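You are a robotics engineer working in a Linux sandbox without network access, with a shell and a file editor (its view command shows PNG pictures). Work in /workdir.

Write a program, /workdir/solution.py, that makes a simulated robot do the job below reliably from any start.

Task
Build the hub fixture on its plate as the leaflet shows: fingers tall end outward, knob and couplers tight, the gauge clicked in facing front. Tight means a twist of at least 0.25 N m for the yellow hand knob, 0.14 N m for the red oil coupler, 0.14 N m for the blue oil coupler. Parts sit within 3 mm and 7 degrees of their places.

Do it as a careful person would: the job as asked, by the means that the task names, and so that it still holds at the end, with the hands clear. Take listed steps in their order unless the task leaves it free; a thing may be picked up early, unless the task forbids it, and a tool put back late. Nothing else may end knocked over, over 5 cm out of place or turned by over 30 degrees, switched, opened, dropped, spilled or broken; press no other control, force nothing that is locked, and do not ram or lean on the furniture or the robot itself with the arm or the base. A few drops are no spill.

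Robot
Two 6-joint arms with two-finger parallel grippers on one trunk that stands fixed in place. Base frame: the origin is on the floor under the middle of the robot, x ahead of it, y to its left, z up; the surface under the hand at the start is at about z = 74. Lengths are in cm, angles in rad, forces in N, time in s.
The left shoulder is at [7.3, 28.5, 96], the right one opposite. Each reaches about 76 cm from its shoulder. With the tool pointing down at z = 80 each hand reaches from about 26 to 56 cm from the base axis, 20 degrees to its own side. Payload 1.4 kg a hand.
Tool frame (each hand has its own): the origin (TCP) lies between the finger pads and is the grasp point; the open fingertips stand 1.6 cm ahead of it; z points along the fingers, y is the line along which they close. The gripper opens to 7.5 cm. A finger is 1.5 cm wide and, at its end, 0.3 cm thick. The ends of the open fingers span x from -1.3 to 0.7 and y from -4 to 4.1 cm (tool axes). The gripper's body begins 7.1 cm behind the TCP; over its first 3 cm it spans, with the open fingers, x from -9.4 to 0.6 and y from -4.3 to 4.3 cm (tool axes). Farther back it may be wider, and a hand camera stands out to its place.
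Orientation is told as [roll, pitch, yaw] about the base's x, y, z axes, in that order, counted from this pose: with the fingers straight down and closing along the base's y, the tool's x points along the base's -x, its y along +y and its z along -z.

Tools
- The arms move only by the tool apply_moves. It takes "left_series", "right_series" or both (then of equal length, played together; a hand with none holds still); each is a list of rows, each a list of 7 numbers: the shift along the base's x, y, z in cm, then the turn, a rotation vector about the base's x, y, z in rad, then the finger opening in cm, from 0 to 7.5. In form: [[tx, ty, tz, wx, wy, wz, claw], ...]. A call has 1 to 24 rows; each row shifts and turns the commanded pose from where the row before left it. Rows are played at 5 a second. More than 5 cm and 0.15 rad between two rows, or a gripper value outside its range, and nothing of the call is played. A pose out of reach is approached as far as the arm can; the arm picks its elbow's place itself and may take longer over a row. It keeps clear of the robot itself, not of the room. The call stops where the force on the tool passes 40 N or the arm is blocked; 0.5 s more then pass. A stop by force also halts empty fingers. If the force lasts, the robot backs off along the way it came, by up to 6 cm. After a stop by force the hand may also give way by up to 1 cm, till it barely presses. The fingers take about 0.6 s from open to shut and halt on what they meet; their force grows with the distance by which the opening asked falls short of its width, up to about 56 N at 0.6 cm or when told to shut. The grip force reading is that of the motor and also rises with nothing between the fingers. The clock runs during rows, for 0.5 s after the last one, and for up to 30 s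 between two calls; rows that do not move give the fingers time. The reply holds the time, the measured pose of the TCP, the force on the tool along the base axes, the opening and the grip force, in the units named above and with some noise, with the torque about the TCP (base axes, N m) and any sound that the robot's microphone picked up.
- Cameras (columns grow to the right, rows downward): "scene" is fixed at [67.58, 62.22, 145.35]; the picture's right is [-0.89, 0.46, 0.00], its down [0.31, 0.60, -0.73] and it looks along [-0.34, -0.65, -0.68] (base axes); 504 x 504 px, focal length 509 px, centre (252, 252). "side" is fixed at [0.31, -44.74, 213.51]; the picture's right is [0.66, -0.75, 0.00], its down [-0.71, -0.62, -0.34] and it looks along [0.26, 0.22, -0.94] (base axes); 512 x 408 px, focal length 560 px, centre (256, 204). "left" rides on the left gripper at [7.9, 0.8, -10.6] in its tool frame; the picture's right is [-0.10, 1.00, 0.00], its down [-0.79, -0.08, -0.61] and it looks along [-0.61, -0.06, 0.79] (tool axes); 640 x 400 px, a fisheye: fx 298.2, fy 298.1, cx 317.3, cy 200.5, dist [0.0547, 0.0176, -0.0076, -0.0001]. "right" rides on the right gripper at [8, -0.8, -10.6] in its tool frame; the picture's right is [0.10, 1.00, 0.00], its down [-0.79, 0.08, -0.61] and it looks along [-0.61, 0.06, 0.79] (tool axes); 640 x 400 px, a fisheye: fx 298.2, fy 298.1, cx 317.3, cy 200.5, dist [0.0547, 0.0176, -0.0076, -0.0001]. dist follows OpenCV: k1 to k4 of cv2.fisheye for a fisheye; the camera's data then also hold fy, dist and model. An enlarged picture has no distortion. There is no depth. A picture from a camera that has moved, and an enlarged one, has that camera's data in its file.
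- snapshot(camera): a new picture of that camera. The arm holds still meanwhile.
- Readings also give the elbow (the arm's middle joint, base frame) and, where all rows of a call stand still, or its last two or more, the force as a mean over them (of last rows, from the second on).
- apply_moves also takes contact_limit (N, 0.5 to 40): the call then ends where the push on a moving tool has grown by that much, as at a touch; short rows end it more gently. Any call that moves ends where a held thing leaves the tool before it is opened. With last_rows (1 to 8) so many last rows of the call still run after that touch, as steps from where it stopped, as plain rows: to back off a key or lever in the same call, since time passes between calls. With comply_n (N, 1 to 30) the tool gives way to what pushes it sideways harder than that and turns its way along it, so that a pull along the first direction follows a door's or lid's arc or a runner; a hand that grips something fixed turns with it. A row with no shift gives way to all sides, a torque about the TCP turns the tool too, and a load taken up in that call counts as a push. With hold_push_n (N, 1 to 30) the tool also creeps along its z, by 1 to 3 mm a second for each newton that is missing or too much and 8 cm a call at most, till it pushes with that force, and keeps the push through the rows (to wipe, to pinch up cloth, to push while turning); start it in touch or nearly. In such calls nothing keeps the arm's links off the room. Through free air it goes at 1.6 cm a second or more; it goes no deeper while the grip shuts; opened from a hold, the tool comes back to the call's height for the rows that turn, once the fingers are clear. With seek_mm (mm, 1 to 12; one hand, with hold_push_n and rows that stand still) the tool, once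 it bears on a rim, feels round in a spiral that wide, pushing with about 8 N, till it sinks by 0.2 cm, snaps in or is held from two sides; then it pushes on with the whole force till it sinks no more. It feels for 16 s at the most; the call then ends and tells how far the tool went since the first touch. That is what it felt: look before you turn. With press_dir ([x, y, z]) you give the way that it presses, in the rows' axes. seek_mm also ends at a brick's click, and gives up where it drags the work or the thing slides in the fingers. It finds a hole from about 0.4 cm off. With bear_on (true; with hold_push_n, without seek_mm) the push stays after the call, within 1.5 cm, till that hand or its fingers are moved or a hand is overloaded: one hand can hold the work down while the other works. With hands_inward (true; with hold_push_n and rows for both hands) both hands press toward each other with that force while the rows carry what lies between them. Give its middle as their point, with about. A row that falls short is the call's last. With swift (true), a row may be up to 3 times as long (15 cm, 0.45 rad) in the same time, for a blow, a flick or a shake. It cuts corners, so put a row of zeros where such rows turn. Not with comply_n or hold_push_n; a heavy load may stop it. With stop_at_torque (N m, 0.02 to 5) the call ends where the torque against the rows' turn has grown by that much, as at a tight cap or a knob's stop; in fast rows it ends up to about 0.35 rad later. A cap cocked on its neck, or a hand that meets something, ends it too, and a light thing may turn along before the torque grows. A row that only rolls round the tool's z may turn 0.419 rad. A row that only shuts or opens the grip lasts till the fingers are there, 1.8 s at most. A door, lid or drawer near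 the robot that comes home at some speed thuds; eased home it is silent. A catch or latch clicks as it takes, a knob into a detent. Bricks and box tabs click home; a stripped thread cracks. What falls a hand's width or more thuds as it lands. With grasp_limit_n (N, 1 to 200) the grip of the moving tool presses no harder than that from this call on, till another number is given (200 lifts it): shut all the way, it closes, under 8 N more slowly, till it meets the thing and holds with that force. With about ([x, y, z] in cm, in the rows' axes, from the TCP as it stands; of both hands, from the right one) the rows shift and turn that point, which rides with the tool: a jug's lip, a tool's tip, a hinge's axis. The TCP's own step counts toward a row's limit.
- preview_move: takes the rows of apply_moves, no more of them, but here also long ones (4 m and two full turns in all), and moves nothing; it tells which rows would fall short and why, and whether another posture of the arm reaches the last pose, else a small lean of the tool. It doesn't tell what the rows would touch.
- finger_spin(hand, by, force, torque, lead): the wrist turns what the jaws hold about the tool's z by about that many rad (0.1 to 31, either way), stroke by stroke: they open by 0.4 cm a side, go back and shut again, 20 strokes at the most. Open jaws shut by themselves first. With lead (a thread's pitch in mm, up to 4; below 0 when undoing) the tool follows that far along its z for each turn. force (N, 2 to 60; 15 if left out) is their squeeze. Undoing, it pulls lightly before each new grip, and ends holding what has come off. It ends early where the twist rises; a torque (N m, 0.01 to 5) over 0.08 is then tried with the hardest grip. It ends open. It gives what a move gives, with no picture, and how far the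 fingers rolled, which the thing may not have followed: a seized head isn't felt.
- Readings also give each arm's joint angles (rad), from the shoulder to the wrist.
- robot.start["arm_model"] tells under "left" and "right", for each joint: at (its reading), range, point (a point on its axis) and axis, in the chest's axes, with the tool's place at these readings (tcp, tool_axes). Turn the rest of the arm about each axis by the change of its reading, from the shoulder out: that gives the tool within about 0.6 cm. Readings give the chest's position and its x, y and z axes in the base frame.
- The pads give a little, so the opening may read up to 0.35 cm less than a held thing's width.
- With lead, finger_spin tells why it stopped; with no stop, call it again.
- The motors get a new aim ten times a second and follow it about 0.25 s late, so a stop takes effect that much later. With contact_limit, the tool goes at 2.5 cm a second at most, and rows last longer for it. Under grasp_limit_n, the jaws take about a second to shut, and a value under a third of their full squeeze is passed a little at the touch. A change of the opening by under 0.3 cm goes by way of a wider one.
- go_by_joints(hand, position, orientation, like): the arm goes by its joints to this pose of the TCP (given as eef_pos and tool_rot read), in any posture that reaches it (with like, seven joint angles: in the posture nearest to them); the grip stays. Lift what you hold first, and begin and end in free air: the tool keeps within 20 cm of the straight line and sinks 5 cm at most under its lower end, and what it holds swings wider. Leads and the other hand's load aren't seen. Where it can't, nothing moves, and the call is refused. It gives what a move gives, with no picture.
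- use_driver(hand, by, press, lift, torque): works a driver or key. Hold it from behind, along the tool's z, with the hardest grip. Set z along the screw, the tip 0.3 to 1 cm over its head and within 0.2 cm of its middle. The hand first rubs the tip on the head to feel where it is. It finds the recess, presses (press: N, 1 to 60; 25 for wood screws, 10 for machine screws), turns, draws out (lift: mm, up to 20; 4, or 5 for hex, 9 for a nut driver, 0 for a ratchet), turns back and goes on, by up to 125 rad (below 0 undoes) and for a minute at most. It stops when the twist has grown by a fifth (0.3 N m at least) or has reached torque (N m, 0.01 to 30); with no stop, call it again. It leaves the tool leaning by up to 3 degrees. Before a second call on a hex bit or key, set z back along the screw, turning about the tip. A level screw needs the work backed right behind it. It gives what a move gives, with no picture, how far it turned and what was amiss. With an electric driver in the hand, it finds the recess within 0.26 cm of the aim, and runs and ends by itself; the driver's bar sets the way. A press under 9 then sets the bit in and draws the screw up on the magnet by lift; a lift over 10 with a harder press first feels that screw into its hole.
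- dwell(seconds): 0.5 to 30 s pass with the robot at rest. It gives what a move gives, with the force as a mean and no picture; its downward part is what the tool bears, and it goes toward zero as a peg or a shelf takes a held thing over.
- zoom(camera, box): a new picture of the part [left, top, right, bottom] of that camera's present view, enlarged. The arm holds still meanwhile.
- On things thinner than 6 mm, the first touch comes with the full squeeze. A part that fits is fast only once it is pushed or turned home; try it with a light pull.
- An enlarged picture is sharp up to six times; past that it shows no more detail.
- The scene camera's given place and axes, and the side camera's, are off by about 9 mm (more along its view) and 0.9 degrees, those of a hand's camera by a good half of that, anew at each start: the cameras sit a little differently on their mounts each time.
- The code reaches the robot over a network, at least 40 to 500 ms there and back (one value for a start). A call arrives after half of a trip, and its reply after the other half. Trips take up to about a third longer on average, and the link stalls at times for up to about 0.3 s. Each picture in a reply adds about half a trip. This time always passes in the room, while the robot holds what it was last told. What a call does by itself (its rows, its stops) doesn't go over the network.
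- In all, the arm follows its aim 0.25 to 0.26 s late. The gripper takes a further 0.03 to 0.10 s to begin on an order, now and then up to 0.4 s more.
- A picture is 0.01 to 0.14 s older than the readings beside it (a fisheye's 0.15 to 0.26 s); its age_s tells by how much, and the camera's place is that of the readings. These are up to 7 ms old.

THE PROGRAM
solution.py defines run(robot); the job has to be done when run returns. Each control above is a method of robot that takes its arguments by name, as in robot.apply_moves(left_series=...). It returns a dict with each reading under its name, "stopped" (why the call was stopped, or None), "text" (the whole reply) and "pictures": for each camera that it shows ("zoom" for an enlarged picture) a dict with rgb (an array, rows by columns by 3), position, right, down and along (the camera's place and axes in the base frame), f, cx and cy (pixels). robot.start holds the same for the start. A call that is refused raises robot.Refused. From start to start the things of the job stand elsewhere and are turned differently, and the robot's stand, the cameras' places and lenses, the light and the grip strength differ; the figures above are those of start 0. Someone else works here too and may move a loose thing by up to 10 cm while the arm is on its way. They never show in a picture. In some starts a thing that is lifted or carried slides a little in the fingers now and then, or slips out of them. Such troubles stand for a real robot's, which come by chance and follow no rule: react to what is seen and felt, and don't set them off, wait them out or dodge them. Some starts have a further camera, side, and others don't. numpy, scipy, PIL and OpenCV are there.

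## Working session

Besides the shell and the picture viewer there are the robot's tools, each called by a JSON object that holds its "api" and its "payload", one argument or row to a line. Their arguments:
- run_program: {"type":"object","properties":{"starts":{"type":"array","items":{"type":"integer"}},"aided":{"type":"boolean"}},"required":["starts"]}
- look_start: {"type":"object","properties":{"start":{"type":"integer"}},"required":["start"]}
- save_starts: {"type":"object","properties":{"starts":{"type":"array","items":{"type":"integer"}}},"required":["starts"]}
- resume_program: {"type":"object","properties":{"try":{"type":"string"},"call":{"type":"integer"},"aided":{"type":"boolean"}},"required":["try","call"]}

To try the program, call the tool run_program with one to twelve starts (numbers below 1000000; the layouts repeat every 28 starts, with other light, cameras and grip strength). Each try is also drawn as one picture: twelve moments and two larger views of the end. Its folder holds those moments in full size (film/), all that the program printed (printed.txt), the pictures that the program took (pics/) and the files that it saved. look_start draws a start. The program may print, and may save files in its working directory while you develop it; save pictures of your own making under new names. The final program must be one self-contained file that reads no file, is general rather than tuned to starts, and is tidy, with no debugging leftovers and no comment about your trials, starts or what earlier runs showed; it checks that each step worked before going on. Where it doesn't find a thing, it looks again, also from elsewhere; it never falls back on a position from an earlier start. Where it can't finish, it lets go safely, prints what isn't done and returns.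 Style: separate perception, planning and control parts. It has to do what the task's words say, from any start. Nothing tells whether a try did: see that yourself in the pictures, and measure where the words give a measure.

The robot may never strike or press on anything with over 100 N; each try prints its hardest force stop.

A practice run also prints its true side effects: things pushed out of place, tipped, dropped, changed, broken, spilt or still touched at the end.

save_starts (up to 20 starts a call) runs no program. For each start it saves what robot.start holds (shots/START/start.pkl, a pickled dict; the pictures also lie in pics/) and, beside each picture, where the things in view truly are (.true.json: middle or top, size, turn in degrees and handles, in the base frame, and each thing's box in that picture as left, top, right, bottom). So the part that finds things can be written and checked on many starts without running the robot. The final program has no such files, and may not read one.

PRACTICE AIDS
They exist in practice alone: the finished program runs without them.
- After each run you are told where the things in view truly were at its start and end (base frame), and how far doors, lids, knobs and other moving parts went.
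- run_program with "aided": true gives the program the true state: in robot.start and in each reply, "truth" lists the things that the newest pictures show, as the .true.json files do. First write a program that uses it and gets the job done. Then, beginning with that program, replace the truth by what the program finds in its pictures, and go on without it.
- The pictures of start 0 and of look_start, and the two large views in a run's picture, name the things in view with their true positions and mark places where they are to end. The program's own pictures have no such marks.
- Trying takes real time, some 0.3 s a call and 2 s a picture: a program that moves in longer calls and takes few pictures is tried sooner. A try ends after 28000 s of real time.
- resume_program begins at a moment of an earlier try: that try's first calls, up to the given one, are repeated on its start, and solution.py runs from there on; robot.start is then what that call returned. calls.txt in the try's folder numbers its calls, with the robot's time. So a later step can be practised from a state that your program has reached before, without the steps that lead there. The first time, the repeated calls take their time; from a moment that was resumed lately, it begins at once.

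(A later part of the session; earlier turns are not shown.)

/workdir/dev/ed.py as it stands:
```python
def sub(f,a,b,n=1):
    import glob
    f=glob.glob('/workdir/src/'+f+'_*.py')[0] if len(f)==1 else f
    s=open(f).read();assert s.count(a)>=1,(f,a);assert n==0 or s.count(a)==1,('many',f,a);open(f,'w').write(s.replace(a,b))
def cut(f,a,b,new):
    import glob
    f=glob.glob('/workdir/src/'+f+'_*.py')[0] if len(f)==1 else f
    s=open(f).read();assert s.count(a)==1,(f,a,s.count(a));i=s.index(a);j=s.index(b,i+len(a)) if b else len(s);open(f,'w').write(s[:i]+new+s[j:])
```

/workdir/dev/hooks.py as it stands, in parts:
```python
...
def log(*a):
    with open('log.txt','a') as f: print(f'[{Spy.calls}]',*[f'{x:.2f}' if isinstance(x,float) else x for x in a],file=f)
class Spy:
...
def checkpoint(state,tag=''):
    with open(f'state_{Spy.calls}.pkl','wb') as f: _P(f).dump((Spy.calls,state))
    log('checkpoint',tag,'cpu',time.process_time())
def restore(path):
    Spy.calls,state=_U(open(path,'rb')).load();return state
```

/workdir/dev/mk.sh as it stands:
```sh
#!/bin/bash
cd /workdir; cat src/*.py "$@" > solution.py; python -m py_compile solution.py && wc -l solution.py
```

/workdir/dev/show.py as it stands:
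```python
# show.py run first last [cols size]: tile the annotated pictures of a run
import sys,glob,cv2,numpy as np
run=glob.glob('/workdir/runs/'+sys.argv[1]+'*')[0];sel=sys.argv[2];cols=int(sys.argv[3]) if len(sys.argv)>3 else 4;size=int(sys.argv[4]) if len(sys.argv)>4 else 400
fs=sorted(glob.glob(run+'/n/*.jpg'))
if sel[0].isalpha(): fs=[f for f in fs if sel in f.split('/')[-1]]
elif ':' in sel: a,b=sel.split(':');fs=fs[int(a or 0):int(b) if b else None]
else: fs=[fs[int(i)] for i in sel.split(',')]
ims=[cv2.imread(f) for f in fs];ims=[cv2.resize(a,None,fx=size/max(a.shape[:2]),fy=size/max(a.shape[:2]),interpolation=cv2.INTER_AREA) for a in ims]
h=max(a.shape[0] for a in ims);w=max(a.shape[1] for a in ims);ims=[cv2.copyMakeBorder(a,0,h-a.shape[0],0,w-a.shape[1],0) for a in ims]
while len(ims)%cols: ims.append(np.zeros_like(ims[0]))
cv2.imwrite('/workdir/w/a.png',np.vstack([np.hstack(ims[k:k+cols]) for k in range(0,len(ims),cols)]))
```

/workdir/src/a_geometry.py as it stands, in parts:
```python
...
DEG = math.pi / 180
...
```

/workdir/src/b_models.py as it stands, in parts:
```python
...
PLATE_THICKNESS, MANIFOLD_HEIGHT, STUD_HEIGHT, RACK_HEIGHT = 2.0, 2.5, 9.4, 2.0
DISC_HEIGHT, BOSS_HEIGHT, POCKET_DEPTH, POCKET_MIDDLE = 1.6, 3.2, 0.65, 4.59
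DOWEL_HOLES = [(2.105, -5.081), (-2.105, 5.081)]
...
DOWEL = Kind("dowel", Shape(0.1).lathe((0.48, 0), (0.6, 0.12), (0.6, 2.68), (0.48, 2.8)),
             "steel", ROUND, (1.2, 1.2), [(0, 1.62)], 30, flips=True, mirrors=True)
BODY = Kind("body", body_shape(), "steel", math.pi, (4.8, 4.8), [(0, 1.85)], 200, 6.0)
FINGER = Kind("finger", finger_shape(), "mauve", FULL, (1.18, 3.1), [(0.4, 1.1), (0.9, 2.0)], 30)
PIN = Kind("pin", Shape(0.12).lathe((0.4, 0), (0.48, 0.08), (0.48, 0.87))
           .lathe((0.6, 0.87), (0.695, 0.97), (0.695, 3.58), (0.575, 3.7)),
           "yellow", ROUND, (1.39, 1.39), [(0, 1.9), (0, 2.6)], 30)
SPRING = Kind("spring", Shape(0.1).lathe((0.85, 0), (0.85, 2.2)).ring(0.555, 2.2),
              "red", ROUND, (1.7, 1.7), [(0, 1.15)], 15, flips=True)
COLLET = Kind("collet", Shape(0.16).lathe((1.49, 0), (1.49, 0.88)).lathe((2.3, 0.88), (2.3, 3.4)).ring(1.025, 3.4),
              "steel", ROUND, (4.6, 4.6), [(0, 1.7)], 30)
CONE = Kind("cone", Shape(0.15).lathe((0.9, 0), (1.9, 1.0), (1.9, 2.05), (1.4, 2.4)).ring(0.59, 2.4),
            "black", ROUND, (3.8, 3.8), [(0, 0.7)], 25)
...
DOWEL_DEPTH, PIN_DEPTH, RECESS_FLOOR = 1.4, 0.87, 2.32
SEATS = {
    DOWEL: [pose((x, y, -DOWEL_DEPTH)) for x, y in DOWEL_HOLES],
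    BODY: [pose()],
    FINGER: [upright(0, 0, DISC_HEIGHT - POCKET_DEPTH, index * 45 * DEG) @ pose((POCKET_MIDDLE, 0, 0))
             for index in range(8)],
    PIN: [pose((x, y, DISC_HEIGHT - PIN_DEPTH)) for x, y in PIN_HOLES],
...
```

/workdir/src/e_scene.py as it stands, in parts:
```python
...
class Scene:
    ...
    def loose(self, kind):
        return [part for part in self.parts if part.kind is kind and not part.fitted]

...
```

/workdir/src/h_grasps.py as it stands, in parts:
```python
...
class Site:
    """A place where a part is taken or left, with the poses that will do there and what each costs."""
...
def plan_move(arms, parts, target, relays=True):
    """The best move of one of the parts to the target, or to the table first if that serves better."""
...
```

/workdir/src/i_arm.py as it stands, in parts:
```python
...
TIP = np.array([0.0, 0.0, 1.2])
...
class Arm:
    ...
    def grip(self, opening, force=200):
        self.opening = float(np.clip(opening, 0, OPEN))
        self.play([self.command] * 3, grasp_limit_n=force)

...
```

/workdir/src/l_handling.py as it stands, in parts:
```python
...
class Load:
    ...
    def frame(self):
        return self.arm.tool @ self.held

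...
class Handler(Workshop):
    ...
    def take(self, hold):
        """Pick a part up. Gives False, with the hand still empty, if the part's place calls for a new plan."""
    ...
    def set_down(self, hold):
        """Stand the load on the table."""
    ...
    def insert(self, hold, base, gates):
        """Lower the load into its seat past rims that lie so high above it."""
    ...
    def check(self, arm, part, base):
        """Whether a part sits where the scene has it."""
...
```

```bash
cd /workdir && cat src/i_*.py src/k_*.py src/l_*.py
```

```text
# =============================================================================
# Control: one arm with its gripper and camera
# =============================================================================

RUN_UP = np.array([0.012, 0, 0, 0, 0.012, 0.012])
TIP = np.array([0.0, 0.0, 1.2])
FRICTION_LAG = np.array([0.005, 0.013, 0.007, 0.006, 0.006, 0.005])


class Trouble(Exception):
    """A step that cannot be done as planned."""


def told_tool(reply, side):
    rotation = Rotation.from_euler("xyz", reply[side + "_tool_rot"]).as_matrix() @ TOOL_DOWN
    return pose(reply[side + "_eef_pos"], rotation)


class Arm:
    """Moves an arm along joint paths, leading each joint by the lag that its friction causes."""

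    def __init__(self, robot, side):
        self.robot, self.side = robot, side
        self.lens = View(robot.start["pictures"][side])
        self.linkage = Linkage(side, inverse(told_tool(robot.start, side)) @ self.lens.given)
        self._read(robot.start)
        self.opening, self.table_hues = OPEN, table_hues(self.lens, np.float32((0.42, 0.04, 4.9)))
        self.point, self.lift = TIP, 0.0
        self.resume()

    def _read(self, reply):
        self.reply = reply
        self.joints = self.linkage.told_joints(told_tool(reply, self.side))
        self.gap = reply[self.side + "_finger_gap"]

    @property
    def tool(self):
        return self.linkage.tool(self.joints)

    def resume(self):
        """Go on from where the arm stands, as the robot does after it has cut a call short."""
        self.command, self.heading = self.joints.copy(), np.zeros(6)
        self.sag = -self.linkage.give(self.joints, self.point, self.lift * UP)

    def _rows(self, start, end):
        """The fewest even steps between two joint commands that rows can take."""
        for count in itertools.count(1):
            aims = np.linspace(start, end, count + 1)
            tools = [self.linkage.told_pose(aim) for aim in aims]
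            steps = np.array([np.r_[(after - before)[:3, 3], turn_vector(after[:3, :3] @ before[:3, :3].T)]
                              for before, after in zip(tools, tools[1:])])
            if (np.linalg.norm(steps.reshape(-1, 2, 3), axis=2) < (4.9, 0.148)).all():
                return [step + [float(self.opening)] for step in steps.tolist()], list(aims[1:])

    def play(self, commands, **options):
        """Send joint commands as rows."""
        pieces = [self._rows(start, end) for start, end in zip([self.command] + list(commands), commands)]
        rows, aims = (sum(lists, []) for lists in zip(*pieces))
        for first in range(0, len(rows), 24):
            self._read(self.robot.apply_moves(**{self.side + "_series": rows[first:first + 24]}, **options))
            self.command = aims[min(first + 24, len(rows)) - 1]
            if self.reply["stopped"]:
                self.resume()
                raise Trouble(self.reply["stopped"])

    def follow(self, path, free=True, **options):
        """Go through the joint readings of the path; in free air the sag is learnt on the way."""
        if min(map(joint_margin, path)) < min(-0.03, joint_margin(self.joints) - 0.03):
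            raise Trouble(f"a pose is out of the {self.side} arm's reach")
        commands, last = [], self.joints
        for joints in path:
            self.heading = np.where(np.abs(joints - last) > 0.001, np.sign(joints - last), self.heading)
            lead = self.linkage.give(joints, self.point, self.lift * UP) if self.lift else 0
            commands.append(np.clip(joints + self.sag + lead + FRICTION_LAG * self.heading,
                                    JOINT_LOW - (0, 0, 0.1, 0, 0, 0), JOINT_HIGH))
            last = joints
        self.play(commands + commands[-1:], **options)
        if free and np.abs(last - self.joints).max() > 0.06:
            log("  resume", last - self.joints)  #D
            self.resume()
        elif free:
            self.sag += 0.6 * (last - self.joints)

    def glide(self, tool, step=2.0, **options):
        """Go to a pose of the tool in a straight line."""
        start = self.tool
        shift, swing = np.linalg.norm(twist_of(inverse(start) @ tool).reshape(2, 3), axis=1)
        count = max(1, math.ceil(max(shift / step, swing / 0.1)))
        self.follow([self.linkage.joints(blend(start, tool, (index + 1) / count)) for index in range(count)], **options)

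    def descend(self, tool, high, low=0.0, step=0.45, free=True):
        """Come straight down from high above a pose to low above it.

        The joints that stand still on the way down are first run up to their places from one side.
        """
        def above(height):
            return self.linkage.joints(shifted(tool, height * UP))

        lift = max(0.0, min(0.7, tool[2, 3] + high - self.tool[2, 3]))
        path = [self.linkage.joints(shifted(self.tool, lift * UP))]
        path += [above(high) - share * RUN_UP for share in (1, 0.5, 0)]
        path += [above(height) for height in np.linspace(high, low, 1 + math.ceil((high - low) / step))[1:]]
        self.follow(path, free=free)

    def grip(self, opening, force=200):
        self.opening = float(np.clip(opening, 0, OPEN))
        self.play([self.command] * 3, grasp_limit_n=force)

    def look(self, point=None, width=10.0):
        """A picture of the hand's camera, enlarged to about this width around the point if one is given."""
        if point is None:
            picture = self.robot.snapshot(camera=self.side)["pictures"][self.side]
        else:
            whole = self.lens
            whole.frame = self.linkage.camera(self.joints)
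            size = np.array([whole.width, whole.height])
            half = 0.5 * width * whole.focal[0] / np.linalg.norm(point - whole.frame[:3, 3])
            half = int(np.clip(half, 40, size.min() / 2))
            centre = np.clip(whole.project(point), half, size - half).astype(int)
            box = [*(centre - half).tolist(), *(centre + half).tolist()]
            picture = self.robot.zoom(camera=self.side, box=box)["pictures"]["zoom"]
        view = View(picture)
        self.table_hues = table_hues(view, self.table_hues)
        view.linkage, view.gap, view.table_hues = self.linkage, self.gap, self.table_hues
        view.joints = self.linkage.told_joints(view.given @ inverse(self.linkage.told_mount))
        view.locate()
        return view


# =============================================================================
# The job
# =============================================================================

SURE = 0.56


class Workshop:
    """Both arms and the scene: moving about, looking and calibrating."""

    def __init__(self, robot):
        self.arms = [Arm(robot, "right"), Arm(robot, "left")]
        self.scene, self.sightings, self.views, self.busy = Scene(), [], [], None

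    def travel(self, arm, goal, load=None, skip=()):
        """Take an arm through free air, with the other one out of the way."""
        if self.busy not in (None, arm):
            self.park(self.busy)
        self.busy = arm
        for _ in range(3):
            gap = max(arm.gap, arm.opening)
            arm.follow(plan_route(self.scene, arm.linkage, arm.joints, goal, gap, load, skip))
            if np.abs(arm.joints - goal).max() < 0.06:
                return
        raise Trouble(f"the {arm.side} arm does not get where it should")

    def park(self, arm):
        self.busy = None
        self.travel(arm, PARKED)
        self.busy = None

    def note_plate(self, view, fit):
        if fit.support > 0.55 and fit.count > 200:
            self.sightings.append(Sighting(view.linkage, view.joints, inverse(view.frame) @ fit.frame, fit.information))
            plate = self.scene.plate if "plate" in self.scene.fixed else upright(
                *fit.frame[:2, 3], TABLE_Z + PLATE_THICKNESS, yaw_of(fit.frame))
            self.scene.set_plate(calibrate([arm.linkage for arm in self.arms], self.sightings, plate, 2))
            return True
        return False

    def sight_plate(self, arm):
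        view = arm.look()
        self.views.append(view)
        fit = Fit(None)
        if "plate" in self.scene.fixed:
            fit = fit_shape(view, PLATE, self.scene.plate, [1] * 3 + [0.03] * 3, (16, 8, 4, 3))
        if fit.support < 0.7:
            fit = max(fit, find_plate(view), key=lambda fit: fit.support * fit.count)
        view.forget()
        note(view, "plate", [(PLATE, fit.frame)], fit.support, fit.count)  #D
        return self.note_plate(view, fit)

    def first_sight(self, arm):
        """Look round from high above the table until the plate shows, and measure the camera's mount."""
        linkage, seen = arm.linkage, False
        for attempt, (y, x) in enumerate(itertools.product((-8, -22, 8), (40, 33, 47))):
            if "plate" in self.scene.fixed:
                joints = plan_view(self.scene, linkage, carry(self.scene.plate, (0, -4, 0.5)), 36, 60 * DEG,
                                   0.2 * attempt * (-1) ** attempt)
            else:
                joints = linkage.joints(tool_pose((x, y, 99), 0.3 * linkage.mirror, 0.25))
            if joints is not None:
                self.travel(arm, joints)
                if not linkage.mount_information.any():
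                    measure_mount(arm.look(carry(arm.tool, (0, 0, -0.5)), 14), arm.tool)
                seen = self.sight_plate(arm) or seen
                if seen and linkage.mount_information.any():
                    return
        raise Trouble(f"the {arm.side} camera does not find the plate")

    def set_up(self, arm):
        """Calibrate an arm by views of the plate from all round."""
        self.first_sight(arm)
        for distance, elevation, swing in ((32, 65, 0), (27, 75, 50), (30, 80, 105), (26, 50, 30), (25, 80, 0),
                                           (26, 50, -30), (27, 75, -50), (30, 80, -105)):
            joints = plan_view(self.scene, arm.linkage, carry(self.scene.plate, (0, -4, 0.5)),
                               distance, elevation * DEG, swing * DEG)
            if joints is not None:
                self.travel(arm, joints)
                self.sight_plate(arm)

    def missing(self):
        return [kind for kind, count in COUNTS.items() if sum(part.kind is kind for part in self.scene.parts) < count]

    def scan(self, arm, reach=40):
        """Zoom in on whatever this camera shows that is not known yet, and take in the parts among it."""
        scene, view = self.scene, arm.look()
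        for pixel, kinds in strange_patches(view, scene, self.missing(), reach):
            kinds = [kind for kind in kinds if kind in self.missing()]
            point = view.on_level(pixel, TABLE_Z + 1.5)
            if not kinds or scene.hidden(view.frame[:3, 3], view.on_level(pixel[None], TABLE_Z), margin=0.4)[0]:
                continue
            close = arm.look(point, max(9, 3.6 * max(kind.radius for kind in kinds)))
            score, frame, kind = identify(close, scene, close.project(point), kinds)
            note(close, "scan", [(kind.shape, frame)] if kind else [], kind and kind.name, score)  #D
            if score > SURE:
                scene.admit(Thing(kind.shape, frame, kind))

    def sweep(self, spots, swing=0.0, elevation=85 * DEG):
        """Look down at spots of the bench, given in the plate's axes, while parts are missing."""
        for x, y in spots:
            target = carry(self.scene.plate, (x, y, 0.5))
            for arm in sorted(self.arms, key=lambda arm: np.linalg.norm(target - arm.linkage.shoulder)
                              - 8 * (arm is self.busy)) if self.missing() else ():
                heading = math.atan2(*(target - arm.linkage.shoulder)[1::-1])
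                joints = plan_view(self.scene, arm.linkage, target, 30, elevation, swing - heading,
                                   skip=self.scene.things([self.scene.fixed["beam"]]))
                if joints is not None:
                    self.travel(arm, joints)
                    self.scan(arm)
                    break

    def survey(self):
        right, left = self.arms
        scene = self.scene
        self.park(left)
        self.set_up(right)
        self.set_up(left)
        for view in self.views:
            view.locate()
        leaflet = find_leaflet(self.views, scene)
        if leaflet is not None:
            scene.fixed["leaflet"] = Thing(LEAFLET, leaflet)
        self.views = []
        for kind in (RED_COUPLER, BLUE_COUPLER, GAUGE):
            seat = scene.fixed["rack"].frame @ pose((0, RACK_SEATS[kind.name], RACK_HEIGHT))
            scene.parts.append(Thing(kind.shape, seat, kind))
        self.sweep([(-2, 20), (12, 8), (10, 33), (-4, 40), (-18, 30), (-16, 8),
                    (-16, -14), (-3, -25), (12, -17), (12, -38), (-3, -44), (-18, -38)])


def spun_like(seat, frame, period):
    """The seat, turned about its z by as many periods as bring it nearest to the frame."""
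    yaw = yaw_of(inverse(seat) @ frame)
    return seat @ upright(0, 0, 0, period * round(yaw / period) if period else yaw)


class Load:
    """A part in a hand: its pose in the tool frame as last seen, and as it was taken."""

    def __init__(self, part, arm, width, held):
        self.part, self.kind, self.arm, self.width, self.held, self.taken = part, part.kind, arm, width, held, held

    @property
    def frame(self):
        return self.arm.tool @ self.held

    def tool_for(self, frame, height=0.0):
        return shifted(frame, height * UP) @ inverse(self.held)

    @property
    def gripped(self):
        return -0.45 < self.arm.gap - self.width < 0.2


class Handler(Workshop):
    """Taking parts up and putting them down."""

    def __init__(self, robot):
        super().__init__(robot)
        self.load = None

    def refind(self, arm, part, radius=0.8):
        """Look closely at a loose part and take over where it is now; one that is gone is forgotten."""
        kind = part.kind
        view = arm.look(part.middle, max(7, 2.8 * kind.radius))
        paint = unexplained(view, self.scene, kind.colour, [part])
        score, frame = match_part(view, self.scene, kind, [part.frame], radius, paint, [part])
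        note(view, "refind", [(kind.shape, frame)], score)  #D
        log("refind", kind.name, score, twist_of(inverse(part.frame) @ frame))  #D
        if score < SURE - 0.06:
            self.scene.parts.remove(part)
            raise Trouble(f"the {kind.name} is not where it was")
        part.move(frame)

    def take(self, hold):
        """Pick a part up. Gives False, with the hand still empty, if the part's place calls for a new plan."""
        arm, part, kind, planned = hold.arm, hold.site.part, hold.site.kind, hold.site.frame
        squared = inverse(planned) @ hold.frame
        arm.opening = hold.opening
        self.travel(arm, arm.linkage.joints(shifted(hold.frame @ hold.grip.tool, HOVER * UP)))
        self.refind(arm, part)
        tool = part.frame @ squared @ hold.grip.tool
        shift, swing = np.linalg.norm(twist_of(inverse(planned) @ part.frame).reshape(2, 3), axis=1)
        if (shift > 1.2 or swing > 0.15 or joint_margin(arm.linkage.joints(tool)) < 0.02
                or hold.site.room(arm.linkage, tool, hold.opening) < -0.08):
            return False
        clear = max(1.0, part.high[2] + 0.5 - carry(tool, PAD)[:, 2].min())
        arm.glide(shifted(tool, clear * UP))
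        for high in (clear, 1.0, 1.0):
            arm.descend(tool, high, step=0.6)
            miss = carry(inverse(tool), carry(arm.tool, TIP)) - TIP
            log("  at grasp", miss, turn_vector(arm.tool[:3, :3] @ tool[:3, :3].T) / DEG)  #D
            if np.abs(miss).max() > 0.6 or np.abs(miss).max() < 0.2:
                break
        if np.abs(miss).max() > 0.35:
            raise Trouble(f"the fingers do not get round the {kind.name}")
        arm.grip(0, kind.force)
        log("gripped", kind.name, arm.gap, arm.reply[arm.side + "_finger_force"])  #D
        held = inverse(arm.tool) @ part.frame @ squared
        held[1, 3] = inverse(hold.grip.tool)[1, 3]
        load = Load(part, arm, hold.grip.width, held)
        if not load.gripped:
            arm.grip(hold.opening, kind.force)
            raise Trouble(f"the {kind.name} is not between the pads")
        self.load, arm.point, arm.lift = load, carry(held, kind.middle), kind.weight
        arm.glide(shifted(arm.tool, HOVER * UP), 1.5)
        log("lifted", (arm.tool - shifted(tool, HOVER * UP))[:3, 3], arm.reply[arm.side + "_ft_force"])  #D
        self.sight_load(arm.look(carry(load.frame, kind.middle), max(6, 2.8 * kind.radius)))
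        return True

    def sight_load(self, view):
        load, tool = self.load, view.linkage.tool(view.joints)
        fit = fit_held(view, load.kind, load.taken, self.scene.screens(view, carry(tool, TIP), [load.part]))
        note(view, "held", [(load.kind.shape, fit.frame)], fit.support, fit.count)  #D
        if fit.support > 0.45:
            load.held = inverse(tool) @ fit.frame
            log("held", fit.support, fit.count, (fit.frame - tool @ load.taken)[:3, 3], turn_vector(load.held[:3, :3] @ load.taken[:3, :3].T) / DEG, load.arm.gap)  #D
            if np.linalg.norm((load.held - load.taken)[:3, 3]) > 0.15:
                load.taken = load.held
        load.part.move(tool @ load.held)
        if not load.gripped or fit.support < 0.3:
            raise Trouble(f"the {load.kind.name} is not in the hand as it should be")

    def sight_base(self, view, base):
        """Where a thing that parts are fitted to appears in this picture."""
        others = self.scene.outlines([base, self.scene.fixed["beam"]])
        fit = fit_shape(view, base.shape, base.frame, level_stiffness(base.frame, 0.15, 0.1, 0.004, 0.006),
                        reaches_for(view, base.frame[:3, 3], 0.5), others)
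        note(view, "base", [(base.shape, fit.frame)], fit.support, fit.count, others=others)  #D
        log("base", fit.support, fit.count, twist_of(inverse(base.frame) @ fit.frame))  #D
        return fit.frame if fit.support > 0.45 else base.frame

    def bring(self, frame, height):
        """Carry the load to this height above a pose."""
        load = self.load
        self.travel(load.arm, load.arm.linkage.joints(load.tool_for(frame, height + 1.2)),
                    carry(load.held, load.kind.skin), [load.part])
        load.arm.descend(load.tool_for(frame, height), 1.2)
        load.part.move(load.frame)

    def release(self, opening, rise):
        """Stop pushing, let go and rise clear."""
        load, arm = self.load, self.load.arm
        arm.lift = 0.0
        arm.follow([arm.joints], free=False)
        load.part.move(load.frame)
        arm.grip(opening, load.kind.force)
        self.load = None
        arm.glide(shifted(arm.tool, rise * UP), 1.0)

    def set_down(self, hold):
        """Stand the load on the table."""
        load = self.load
        self.bring(hold.frame, 1.5)
        self.sight_load(load.arm.look(load.part.middle, max(6, 2.8 * load.kind.radius)))
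        load.arm.descend(load.tool_for(hold.frame), 1.5, -0.45, free=False)
        log("set down", twist_of(inverse(hold.frame) @ load.frame), load.arm.reply[load.arm.side + "_ft_force"])  #D
        stands = upright(*load.frame[:2, 3], hold.frame[2, 3], yaw_of(load.frame))
        self.release(hold.opening, HOVER)
        load.part.move(stands)

    def stir(self, seat, height, radius, spin):
        """Rub the load round on what it rests on, aiming at this height above the seat."""
        load, shares = self.load, np.linspace(0, 1, 17)[1:]
        frames = [seat @ upright(size * radius * math.cos(angle), size * radius * math.sin(angle), 0,
                                 size * spin * math.sin(1.5 * angle))
                  for size, angle in zip(np.minimum(1, 1.3 * np.sin(math.pi * shares)), 2 * FULL * shares)]
        load.arm.follow([load.arm.linkage.joints(load.tool_for(frame, height)) for frame in frames], free=False)

    def dab(self, seat, gate):
        """Come down on a rim this high above the seat, again and again round it, until the load passes."""
        load, bias = self.load, np.zeros(3)
        arm = load.arm
        for attempt in range(8):
            angle, radius = 2.4 * attempt, 0.06 * math.sqrt(max(0, attempt - 1))
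            aim = np.array([radius * math.cos(angle), radius * math.sin(angle), 0])
            arm.descend(load.tool_for(shifted(seat, aim + bias)), gate + 0.7, gate - 0.8, free=False)
            miss = (load.frame - seat)[:3, 3]
            log("  dab", gate, aim[:2], miss - gate * UP, twist_of(inverse(seat) @ load.frame)[3:] / DEG, arm.reply[arm.side + "_ft_force"])  #D
            if miss[2] > gate + 0.6:
                break
            if miss[2] > gate - 0.38:
                bias -= 0.6 * (miss - aim) * (1, 1, 0)
                self.stir(shifted(seat, aim + bias), gate - 0.8, 0.25, 2.5 * DEG * (load.kind.period > 1))
                log("  stir", gate, aim[:2], (load.frame - seat)[:3, 3] - gate * UP, twist_of(inverse(seat) @ load.frame)[3:] / DEG, arm.reply[arm.side + "_ft_force"])  #D
            if (load.frame - seat)[2, 3] < gate - 0.38:
                return
        raise Trouble(f"the {load.kind.name} does not go in")

    def line_up(self, hold, base, height):
        """Bring the load over its seat; gives the seat as the camera sees it from there."""
        load = self.load
        self.bring(hold.frame, height + 1.3)
        view = load.arm.look(carry(hold.frame, (0, 0, height + 1.0)), max(13, 3.5 * load.kind.radius))
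        self.sight_load(view)
        seat = self.sight_base(view, base) @ base.back @ hold.frame
        log("offset", twist_of(inverse(seat) @ load.frame))  #D
        return seat

    def insert(self, hold, base, gates):
        """Lower the load into its seat past rims that lie so high above it."""
        load, arm = self.load, self.load.arm
        seat = self.line_up(hold, base, gates[0])
        for gate in gates:
            if load.frame[2, 3] > seat[2, 3] + gate + 2:
                arm.glide(load.tool_for(seat, gate + 0.7), 0.8, free=False)
            self.dab(seat, gate)
        arm.glide(load.tool_for(seat, -0.7), 0.4, free=False)
        log("after", twist_of(inverse(seat) @ load.frame), arm.reply[arm.side + "_ft_force"])  #D
        self.release(hold.opening, hold.site.rise)
        load.part.move(hold.site.frame)

    def check(self, arm, part, base):
        """Whether a part sits where the scene has it."""
        kind, others = part.kind, self.scene.outlines([part, self.scene.fixed["beam"]])
        view = arm.look(part.middle, max(12, 3 * kind.radius))
        seat = self.sight_base(view, base) @ base.back @ part.frame
        fit = fit_shape(view, kind.shape, seat, level_stiffness(seat, 0.04, 0.3, 0.02, 0.02),
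                        reaches_for(view, part.middle, 0.6), others)
        note(view, "seated", [(kind.shape, fit.frame)], fit.support, fit.count, others=others)  #D
        log("seated", fit.support, fit.count, twist_of(inverse(seat) @ fit.frame))  #D
        part.move(part.frame @ inverse(seat) @ fit.frame)
        return True
```

```bash
cd /workdir && ls start0/pics shots | head -60; ls runs; ls w | head -80; python - <<'E'
import json,glob
f=glob.glob('shots/0/**/*scene*.true.json',recursive=True)
print(f)
d=json.load(open(f[0]))
for t in (d if isinstance(d,list) else d.get('things',d)):
    print({k:v for k,v in t.items() if k not in('box',)})
E
```

```text
shots:
0
1
10
11
12
13
14
15
16
17
18
19
2
20
21
22
23
24
25
26
27
3
4
5
6
7
8
9

start0/pics:
000_left.json
000_left.png
000_right.json
000_right.png
000_scene.json
000_scene.png
000_side.json
000_side.png
003_start0
004_start0
005_start0
005_start12
005_start2
005_start4
006_start0
006_start2
007_start0
008_start0
009_start0
010_start0
011_start0
012_start0
013_start0
014_start0
015_start0
015_start16
015_start21
015_start22
015_start25
015_start9
016_start0
016_start25
016_start9
017_start0
018_start0
019_start0
020_start0
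021_start0
022_start0
023_start0
024_start0
a.png
b.png
ba0.py
cal.pkl
fing.py
geo.py
kin.py
lay.png
m_scene0.png
m_scene1.png
m_scene2.png
mont.py
plan.py
plate.json
plates.pkl
plot.py
prof
stat.py
stat2.py
t.py
t1.py
t2.py
tile.py
['shots/0/pics/000_scene.true.json']
{'name': 'steel dowel', 'centre': [28.8, 6.6, 75.4], 'size': [1.2, 1.2, 2.8], 'yaw': -17.0, 'tilt': 0, 'foot_top_z': [74.0, 76.8]}
{'name': 'brass stop pin', 'centre': [45.6, -33.4, 75.8], 'size': [1.4, 1.4, 3.7], 'yaw': -6.0, 'tilt': 0, 'foot_top_z': [74.0, 77.6]}
{'name': 'steel dowel', 'centre': [22.0, -18.0, 75.4], 'size': [1.2, 1.2, 2.8], 'yaw': -93.0, 'tilt': 0, 'foot_top_z': [74.0, 76.8]}
{'name': 'brass stop pin', 'centre': [30.8, -23.5, 75.8], 'size': [1.4, 1.4, 3.7], 'yaw': 180.0, 'tilt': 0, 'foot_top_z': [74.0, 77.6]}
{'name': 'grey fixture body', 'centre': [48.6, 5.1, 75.6], 'size': [13.6, 13.6, 3.2], 'yaw': -166.0, 'tilt': 0, 'foot_top_z': [74.0, 77.2]}
{'name': 'rest finger', 'centre': [34.0, -31.8, 75.7], 'size': [3.1, 1.2, 3.4], 'yaw': 1.0, 'tilt': 0, 'foot_top_z': [74.0, 77.4]}
{'name': 'rest finger', 'centre': [33.2, -36.9, 75.7], 'size': [3.1, 1.2, 3.4], 'yaw': -18.0, 'tilt': 0, 'foot_top_z': [74.0, 77.4]}
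{'name': 'rest finger', 'centre': [39.8, -36.3, 75.7], 'size': [3.1, 1.2, 3.4], 'yaw': 3.0, 'tilt': 0, 'foot_top_z': [74.0, 77.4]}
{'name': 'rest finger', 'centre': [40.5, -43.6, 75.7], 'size': [3.1, 1.2, 3.4], 'yaw': -32.0, 'tilt': 0, 'foot_top_z': [74.0, 77.4]}
{'name': 'rest finger', 'centre': [55.4, -23.9, 75.7], 'size': [3.1, 1.2, 3.4], 'yaw': -10.0, 'tilt': 0, 'foot_top_z': [74.0, 77.4]}
{'name': 'rest finger', 'centre': [50.1, -37.9, 75.7], 'size': [3.1, 1.2, 3.4], 'yaw': -26.0, 'tilt': 0, 'foot_top_z': [74.0, 77.4]}
{'name': 'rest finger', 'centre': [58.2, -37.8, 75.7], 'size': [3.1, 1.2, 3.4], 'yaw': 16.0, 'tilt': 0, 'foot_top_z': [74.0, 77.4]}
{'name': 'rest finger', 'centre': [49.3, -47.5, 75.7], 'size': [3.1, 1.2, 3.4], 'yaw': -27.0, 'tilt': 0, 'foot_top_z': [74.0, 77.4]}
{'name': 'red spring', 'centre': [33.0, 10.3, 75.1], 'size': [1.7, 1.7, 2.2], 'yaw': 8.0, 'tilt': 0, 'foot_top_z': [74.0, 76.2]}
{'name': 'slotted collet', 'centre': [50.1, 30.3, 75.7], 'size': [4.6, 4.6, 3.4], 'yaw': 132.0, 'tilt': 0, 'foot_top_z': [74.0, 77.4]}
{'name': 'black spreader cone', 'centre': [23.1, -9.5, 75.2], 'size': [3.8, 3.8, 2.4], 'yaw': -97.0, 'tilt': 0, 'foot_top_z': [74.0, 76.4]}
```

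View /workdir/start0/pics/000_scene.png

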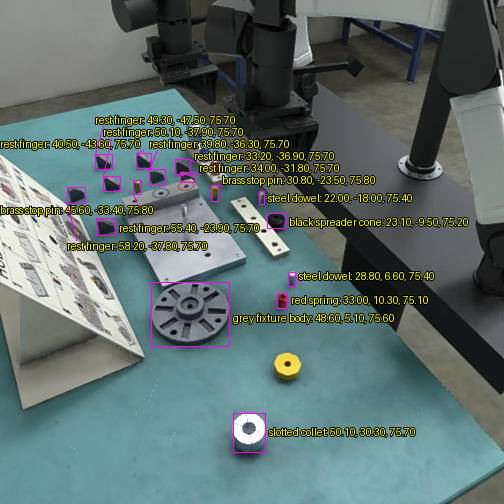

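```bash
cd /workdir && python - <<'E'
exec(open('dev/ed.py').read())
sub('b','POCKET_MIDDLE = 1.6, 3.2, 0.65, 4.59','POCKET_MIDDLE = 1.6, 3.2, 1.0, 4.59')
sub('b','[(0.4, 1.1), (0.9, 2.0)], 30)','[(0.4, 1.35), (0.9, 2.0)], 30, 0.7)')
E
cat > dev/e8.py <<'E'
GATES={DOWEL:[DOWEL_DEPTH],BODY:[STUD_HEIGHT,2.8-DOWEL_DEPTH],FINGER:[POCKET_DEPTH],PIN:[PIN_DEPTH],SPRING:[STUD_HEIGHT-RECESS_FLOOR],COLLET:[STUD_HEIGHT-RECESS_FLOOR,0.88],CONE:[STUD_HEIGHT-5.6]}
def do(w,kind,seat):
    sc=w.scene;base=sc.fixed['plate'] if kind in (DOWEL,BODY,CONE) else [p for p in sc.parts if p.kind is BODY][0];gates=GATES[kind]
    for attempt in range(5):
        target=Site(sc,kind,base.frame@seat,max(4,gates[0]+2.5),care=1.0);t0=time.process_time()
        m=plan_move(w.arms,sc.loose(kind),target);log('== plan',kind.name,m.cost,m.take.arm.side,m.take.opening,'tilt',math.acos(min(1,-(m.leave.frame@m.leave.grip.tool)[2,2]))/DEG,m.take.grip.cost,'direct' if m.leave.site is target else 'relay','cpu',time.process_time()-t0)
        if not w.take(m.take): continue
        if m.leave.site is not target: w.set_down(m.leave);continue
        p=m.take.site.part;w.insert(m.leave,base,gates);w.check(m.take.arm,p,base);p.fitted=True;checkpoint(w);return
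def run(robot):
    Spy.robot=robot;w=restore('/workdir/runs/024_start0/state_182.pkl');sc=w.scene;w.load=None
    for a in w.arms: a.point,a.lift=TIP,0.0
    do(w,PIN,SEATS[PIN][0]);do(w,PIN,SEATS[PIN][1])
    for k in (SPRING,COLLET,CONE): do(w,k,SEATS[k][0])
E
dev/mk.sh dev/hooks.py dev/e8.py
```

```text
1839 solution.py
```

{"api": "resume_program", "payload": {
  "try": "024_start0",
  "call": 182
}}

```text
start 0: the program ran to its end; ended at 455 s after 90 calls; force stops 0; side effects: none; picture: runs/025_start0/film.png
truly, at the start (base frame, cm): steel dowel middle [28.8, 6.6, 75.4], turned -17.0 degrees; brass stop pin middle [45.6, -33.4, 75.8], turned -6.0 degrees; steel dowel middle [22.0, -18.0, 75.4], turned -93.0 degrees; brass stop pin middle [30.8, -23.5, 75.8], turned 180.0 degrees; grey fixture body middle [48.6, 5.1, 75.6], turned -166.0 degrees; rest finger middle [34.0, -31.8, 75.7], turned 1.0 degrees; rest finger middle [33.2, -36.9, 75.7], turned -18.0 degrees; rest finger middle [39.8, -36.3, 75.7], turned 3.0 degrees; rest finger middle [40.5, -43.6, 75.7], turned -32.0 degrees; rest finger middle [55.4, -23.9, 75.7], turned -10.0 degrees; rest finger middle [50.1, -37.9, 75.7], turned -26.0 degrees; rest finger middle [58.2, -37.8, 75.7], turned 16.0 degrees; rest finger middle [49.3, -47.5, 75.7], turned -27.0 degrees; red spring middle [33.0, 10.3, 75.1], turned 8.0 degrees; slotted collet middle [50.1, 30.3, 75.7], turned 132.0 degrees; black spreader cone middle [23.1, -9.5, 75.2], turned -97.0 degrees
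truly, at the end (base frame, cm): steel dowel middle [44.6, -16.1, 76.0], turned -62.0 degrees; brass stop pin middle [37.4, -13.1, 78.5], turned 100.0 degrees; steel dowel middle [40.4, -5.9, 76.0], turned -95.0 degrees; brass stop pin middle [47.6, -8.9, 78.5], turned 178.0 degrees; grey fixture body middle [42.5, -11.0, 77.6], turned -90.0 degrees; rest finger middle [34.0, -31.8, 75.7], turned 1.0 degrees; rest finger middle [47.0, -11.0, 78.3], turned 1.0 degrees; rest finger middle [39.8, -36.3, 75.7], turned 3.0 degrees; rest finger middle [45.7, -7.8, 78.3], turned 45.0 degrees; rest finger middle [55.4, -23.9, 75.7], turned -10.0 degrees; rest finger middle [50.1, -37.9, 75.7], turned -26.0 degrees; rest finger middle [58.2, -37.8, 75.7], turned 16.0 degrees; rest finger middle [49.3, -47.5, 75.7], turned -27.0 degrees; red spring middle [42.5, -11.0, 79.5], turned -22.0 degrees; slotted collet middle [42.5, -11.0, 80.1], turned 86.0 degrees; black spreader cone middle [42.5, -11.0, 81.9], turned -67.0 degrees
```

```bash
cd /workdir && cut -c1-190 runs/025_start0/log.txt | grep -v "^\[[0-9]*\] base\|gripped\|lifted\|at grasp"; python dev/show.py 025_start0 seated 3 420
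```

```text
[182] == plan pin 0.90 left 3.19 tilt 32.03 0.00 direct cpu 1.93
[186] refind pin 0.8844255 [ 0.421 -0.238  0.002  0.001  0.001  0.   ]
[191] held 0.62 103 [-0.017 -0.011 -0.007] [ 0.176  0.315 -0.303] 1.29
[194] held 0.92 63 [-0.002 -0.031 -0.009] [ 0.07   0.158 -0.121] 1.29
[194] offset [ 0.063 -0.103  1.913  0.007 -0.001 -0.001]
[195]   dab 0.87 [0. 0.] [-0.053 -0.091 -0.677] [-0.043 -0.061 -0.069] [0.3, -0.1, 0.9]
[196] after [ 0.121 -0.12  -0.098 -0.001 -0.003 -0.001] [-0.1, 1.0, 4.0]
[200] seated 0.65 85 [-0.059 -0.032  0.321  0.02  -0.033  0.   ]
[200] checkpoint  cpu 5.36
[200] == plan pin 0.24 right 3.19 tilt 0.07 0.00 direct cpu 1.16
[203] refind pin 0.93094474 [ 0.046  0.336  0.002 -0.003  0.001 -0.   ]
[208] held 0.69 64 [ 0.015 -0.018  0.061] [ 0.146 -0.549  0.003] 1.29
[212] held 0.72 65 [ 0.004  0.014 -0.022] [0.022 0.316 0.   ] 1.29
[212] offset [-0.084 -0.071  2.143  0.003  0.013 -0.   ]
[213]   dab 0.87 [0. 0.] [ 0.002  0.106 -0.117] [-0.017 -0.185  0.278] [0.5, 0.9, 5.3]
[214]   stir 0.87 [0. 0.] [-0.009 -0.137 -0.654] [-0.267  0.334  0.183] [0.3, 0.2, -0.8]
[215] after [-0.048  0.007 -0.121 -0.007  0.002  0.003] [-1.2, -0.9, 5.1]
[219] seated 0.81 129 [-0.011 -0.007 -0.021 -0.006 -0.002  0.   ]
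[219] checkpoint  cpu 7.73
[219] == plan spring 0.52 right 3.50 tilt 7.98 0.00 direct cpu 1.91
[221] refind spring 0.83641976 [ 0.094  0.414 -0.002  0.002 -0.     0.   ]
[226] held 0.72 102 [-0.009  0.002 -0.141] [-0.086  1.536  0.035] 1.63
[229] held 0.88 102 [ 0.001  0.012 -0.139] [-0.103  0.997  0.04 ] 1.63
[229] offset [-0.222 -0.01   8.412  0.002 -0.01  -0.006]
[230]   dab 7.08 [0. 0.] [ 0.009  0.007 -0.273] [ 0.112 -0.364  0.19 ] [1.4, -0.1, 5.4]
[231]   stir 7.08 [0. 0.] [ 0.175  0.037 -0.656] [-0.29  -0.6    0.126] [3.0, 1.8, -0.1]
[232] after [ 0.234  0.014 -0.175 -0.007 -0.013  0.004] [0.4, -0.6, 5.0]
[236] seated 0.70 67 [ 0.004  0.    -0.192 -0.002 -0.001 -0.   ]
[236] checkpoint  cpu 10.84
[236] == plan collet 0.62 left 6.40 tilt 32.02 0.00 direct cpu 0.47
[239] refind collet 0.60995203 [ 0.31  -0.699 -0.046 -0.001  0.    -0.   ]
[244] held 0.68 183 [ 0.071 -0.016  0.069] [-0.09   0.52   0.157] 4.54
[247] held 0.91 183 [ 0.027 -0.054  0.078] [-0.051  0.612  0.09 ] 4.54
[247] offset [-0.372  0.066  8.137 -0.001  0.005  0.004]
[248]   dab 7.08 [0. 0.] [-0.117  0.214 -1.1  ] [ 0.111  0.531 -0.07 ] [0.4, -0.4, -2.3]
[250]   dab 0.88 [0. 0.] [ 0.081 -0.077 -0.685] [-0.053  0.017 -0.027] [0.1, 0.5, 0.8]
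[251] after [ 0.178 -0.009  0.158 -0.001 -0.003 -0.001] [-1.2, 0.6, 2.9]
[255] seated 0.71 164 [ 0.02  -0.031  0.086  0.005  0.008 -0.   ]
[255] checkpoint  cpu 13.76
[255] == plan cone 0.59 right 5.60 tilt 0.00 0.00 direct cpu 1.21
[258] refind cone 0.57106483 [ 0.02   0.084 -0.073  0.001  0.004  0.   ]
[263] held 0.78 171 [ 0.013 -0.012  0.025] [0.219 0.439 0.003] 3.72
[266] held 0.80 171 [0.02  0.01  0.016] [0.113 0.478 0.002] 3.72
[266] offset [-0.083 -0.005  4.868  0.008  0.005 -0.001]
[267]   dab 3.80 [0. 0.] [-0.04   0.063 -0.838] [ 0.141 -0.067  0.005] [0.0, 0.3, 0.0]
[268] after [ 0.023  0.055 -0.587  0.    -0.001  0.   ] [0.4, -0.2, 1.7]
[272] seated 0.89 141 [-0.026  0.016 -0.893 -0.004 -0.003  0.   ]
[272] checkpoint  cpu 16.33
```

View /workdir/w/a.png

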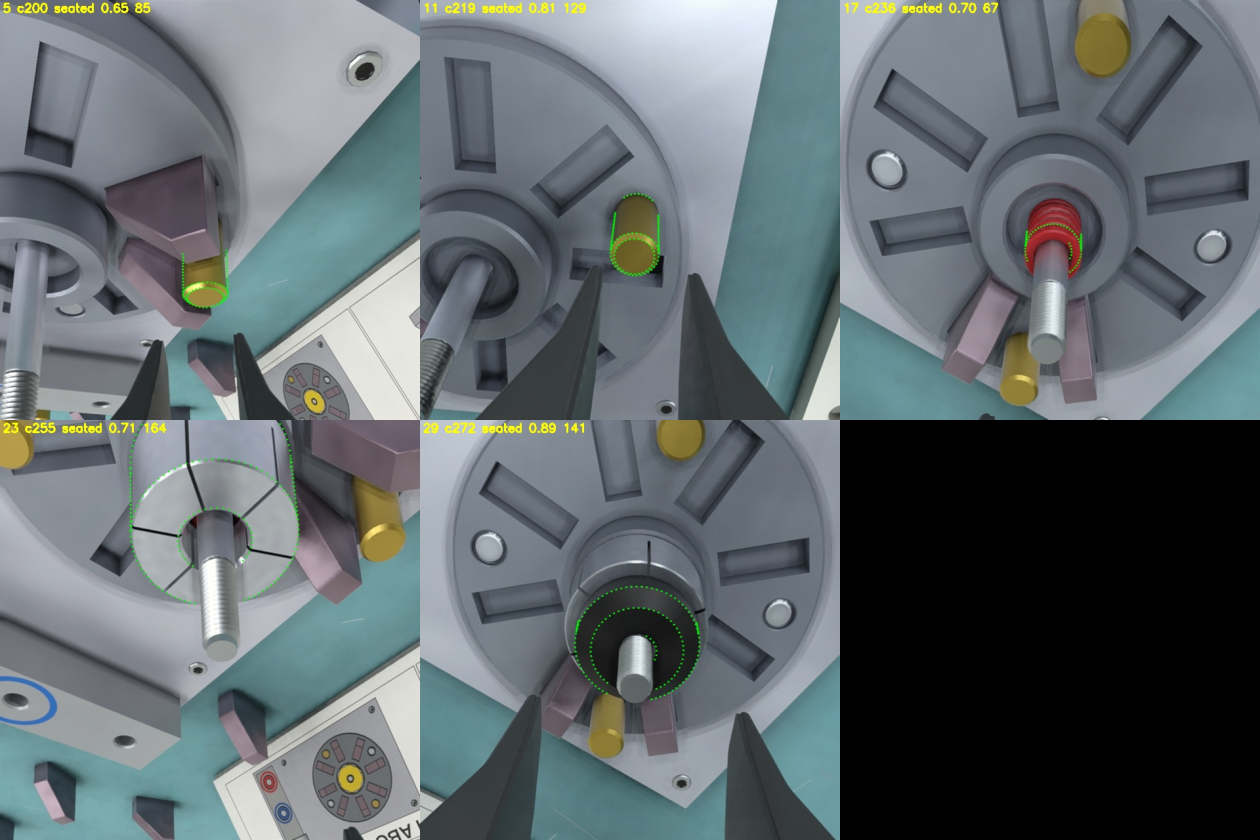

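```bash
cd /workdir && cat dev/show.py dev/lib.py; ls runs/016_start0/n | head -70 | tr '\n' ' '; python - <<'E'
import json,glob
seen={}
for f in glob.glob('shots/*/pics/*.true.json'):
    d=json.load(open(f))
    for t in (d if isinstance(d,list) else d.get('things',d)):
        k=(t['name'],t.get('tilt')); 
        if k not in seen: seen[k]=(f,{a:b for a,b in t.items() if a!='box'})
for k,v in seen.items(): print(v)
E
```

```text
# show.py run first last [cols size]: tile the annotated pictures of a run
import sys,glob,cv2,numpy as np
run=glob.glob('/workdir/runs/'+sys.argv[1]+'*')[0];sel=sys.argv[2];cols=int(sys.argv[3]) if len(sys.argv)>3 else 4;size=int(sys.argv[4]) if len(sys.argv)>4 else 400
fs=sorted(glob.glob(run+'/n/*.jpg'))
if sel[0].isalpha(): fs=[f for f in fs if sel in f.split('/')[-1]]
elif ':' in sel: a,b=sel.split(':');fs=fs[int(a or 0):int(b) if b else None]
else: fs=[fs[int(i)] for i in sel.split(',')]
ims=[cv2.imread(f) for f in fs];ims=[cv2.resize(a,None,fx=size/max(a.shape[:2]),fy=size/max(a.shape[:2]),interpolation=cv2.INTER_AREA) for a in ims]
h=max(a.shape[0] for a in ims);w=max(a.shape[1] for a in ims);ims=[cv2.copyMakeBorder(a,0,h-a.shape[0],0,w-a.shape[1],0) for a in ims]
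while len(ims)%cols: ims.append(np.zeros_like(ims[0]))
cv2.imwrite('/workdir/w/a.png',np.vstack([np.hstack(ims[k:k+cols]) for k in range(0,len(ims),cols)]))
import glob,os,sys,pickle,json,time
exec(''.join(open(f).read() for f in sorted(glob.glob('/workdir/src/*.py'))+['/workdir/dev/hooks.py']))
def load_pic(path):
    p=json.load(open(path+'.json'));p['rgb']=cv2.imread(path+'.png')[...,::-1];return p
def overlay(view,items,scale=1,others=(),img=None):
    im=cv2.resize(view.rgb[...,::-1],None,fx=scale,fy=scale,interpolation=cv2.INTER_CUBIC) if img is None else img
    for k,(shape,frame) in enumerate(items):
        _,px,_,_=seen_edges(view,shape,inverse(view.frame)@frame,others)
        for p in (px+0.5)*scale-0.5: cv2.circle(im,(int(round(p[0]*16)),int(round(p[1]*16))),12,[(0,255,0),(0,0,255),(255,0,255),(0,255,255)][k%4],-1,cv2.LINE_AA,4)
    return im
def tile(ims,out,cols=3,size=None):
    if size: ims=[cv2.resize(a,None,fx=size/max(a.shape[:2]),fy=size/max(a.shape[:2]),interpolation=cv2.INTER_AREA) for a in ims]
    h=max(a.shape[0] for a in ims);w=max(a.shape[1] for a in ims)
    ims=[cv2.copyMakeBorder(a,0,h-a.shape[0],0,w-a.shape[1],0) for a in ims]
    while len(ims)%cols: ims.append(np.zeros_like(ims[0]))
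    cv2.imwrite(out,np.vstack([np.hstack(ims[k:k+cols]) for k in range(0,len(ims),cols)]))
def label(im,t): cv2.putText(im,str(t),(4,16),0,0.5,(0,255,255),1);return im
def load_log(path):
    d=pickle.load(open(path,'rb'));Ls={}
    for k,x in d['links'].items(): L=Linkage.__new__(Linkage);L.__dict__.update(x);Ls[k]=L
    V=[]
    for t,x in d['views']:
        x.pop('tone',None);v=View.__new__(View);v.__dict__.update(x);v.linkage=Ls[v.side];v.locate();v.tag=t;v.forget();V.append(v)
    d['V']=V;d['L']=Ls;return d
def last_state(run):
    return restore(max(glob.glob(f'/workdir/runs/{run}/state_*.pkl'),key=lambda p:int(p.split('_')[-1][:-4])))
def pic_view(run,num,w,side=None):
    f=glob.glob(f'/workdir/runs/{run}/pics/{num:03d}_*.png')[0][:-4];p=load_pic(f);v=View(p)
    arms=[a for a in w.arms if side in (None,a.side)]
    if f.split('_')[-1] in ('left','right'): arms=[a for a in w.arms if a.side==f.split('_')[-1]]
    a=max(arms,key=lambda a:-np.abs(a.linkage.told_pose(a.linkage.told_joints(v.given@inverse(a.linkage.told_mount)))@a.linkage.told_mount-v.given).max()+0.01*joint_margin(a.linkage.told_joints(v.given@inverse(a.linkage.told_mount))))
    v.linkage=a.linkage;v.joints=a.linkage.told_joints(v.given@inverse(a.linkage.told_mount));v.table_hues=table_hues(v,a.table_hues);v.locate();return v
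000_mount.jpg 001_plate.jpg 002_plate.jpg 003_plate.jpg 004_plate.jpg 005_plate.jpg 006_plate.jpg 007_plate.jpg 008_plate.jpg 009_plate.jpg 010_mount.jpg 011_plate.jpg 012_plate.jpg 013_plate.jpg 014_plate.jpg 015_plate.jpg 016_plate.jpg 017_plate.jpg 018_plate.jpg 019_plate.jpg 020_scan.jpg 021_scan.jpg 022_scan.jpg 023_scan.jpg 024_scan.jpg 025_scan.jpg 026_scan.jpg 027_scan.jpg 028_scan.jpg 029_scan.jpg 030_scan.jpg 031_scan.jpg 032_scan.jpg 033_scan.jpg 034_scan.jpg 035_scan.jpg 036_scan.jpg 037_scan.jpg 038_scan.jpg 039_scan.jpg 040_scan.jpg ('shots/3/pics/000_side.true.json', {'name': 'steel dowel', 'centre': [51.0, -36.9, 75.4], 'size': [1.2, 1.2, 2.8], 'yaw': -47.0, 'tilt': 0, 'foot_top_z': [74.0, 76.8]})
('shots/3/pics/000_side.true.json', {'name': 'brass stop pin', 'centre': [26.6, -9.8, 75.8], 'size': [1.4, 1.4, 3.7], 'yaw': -72.0, 'tilt': 0, 'foot_top_z': [74.0, 77.6]})
('shots/3/pics/000_side.true.json', {'name': 'grey fixture body', 'centre': [56.7, 4.2, 75.6], 'size': [13.6, 13.6, 3.2], 'yaw': -117.0, 'tilt': 0, 'foot_top_z': [74.0, 77.2]})
('shots/3/pics/000_side.true.json', {'name': 'rest finger', 'centre': [42.0, -39.2, 75.7], 'size': [3.1, 1.2, 3.4], 'yaw': 15.0, 'tilt': 0, 'foot_top_z': [74.0, 77.4]})
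('shots/3/pics/000_side.true.json', {'name': 'red spring', 'centre': [42.2, 21.4, 75.1], 'size': [1.7, 1.7, 2.2], 'yaw': 80.0, 'tilt': 0, 'foot_top_z': [74.0, 76.2]})
('shots/3/pics/000_side.true.json', {'name': 'slotted collet', 'centre': [34.6, 25.1, 75.7], 'size': [4.6, 4.6, 3.4], 'yaw': 83.0, 'tilt': 0, 'foot_top_z': [74.0, 77.4]})
('shots/3/pics/000_side.true.json', {'name': 'black spreader cone', 'centre': [27.9, -0.1, 75.2], 'size': [3.8, 3.8, 2.4], 'yaw': -92.0, 'tilt': 0, 'foot_top_z': [74.0, 76.4]})
('shots/25/pics/000_side.true.json', {'name': 'brass stop pin', 'centre': [41.8, -13.3, 74.7], 'size': [1.4, 1.4, 3.7], 'yaw': 87.0, 'tilt': 90, 'foot_top_z': [73.7, 75.7]})
```

```bash
cd /workdir && python dev/show.py 016_start0 20:41 7 230; cp w/a.png w/b.png; python dev/show.py 025_start0 18,19,20,24,25,26 3 420
```

```text
(no output)
```

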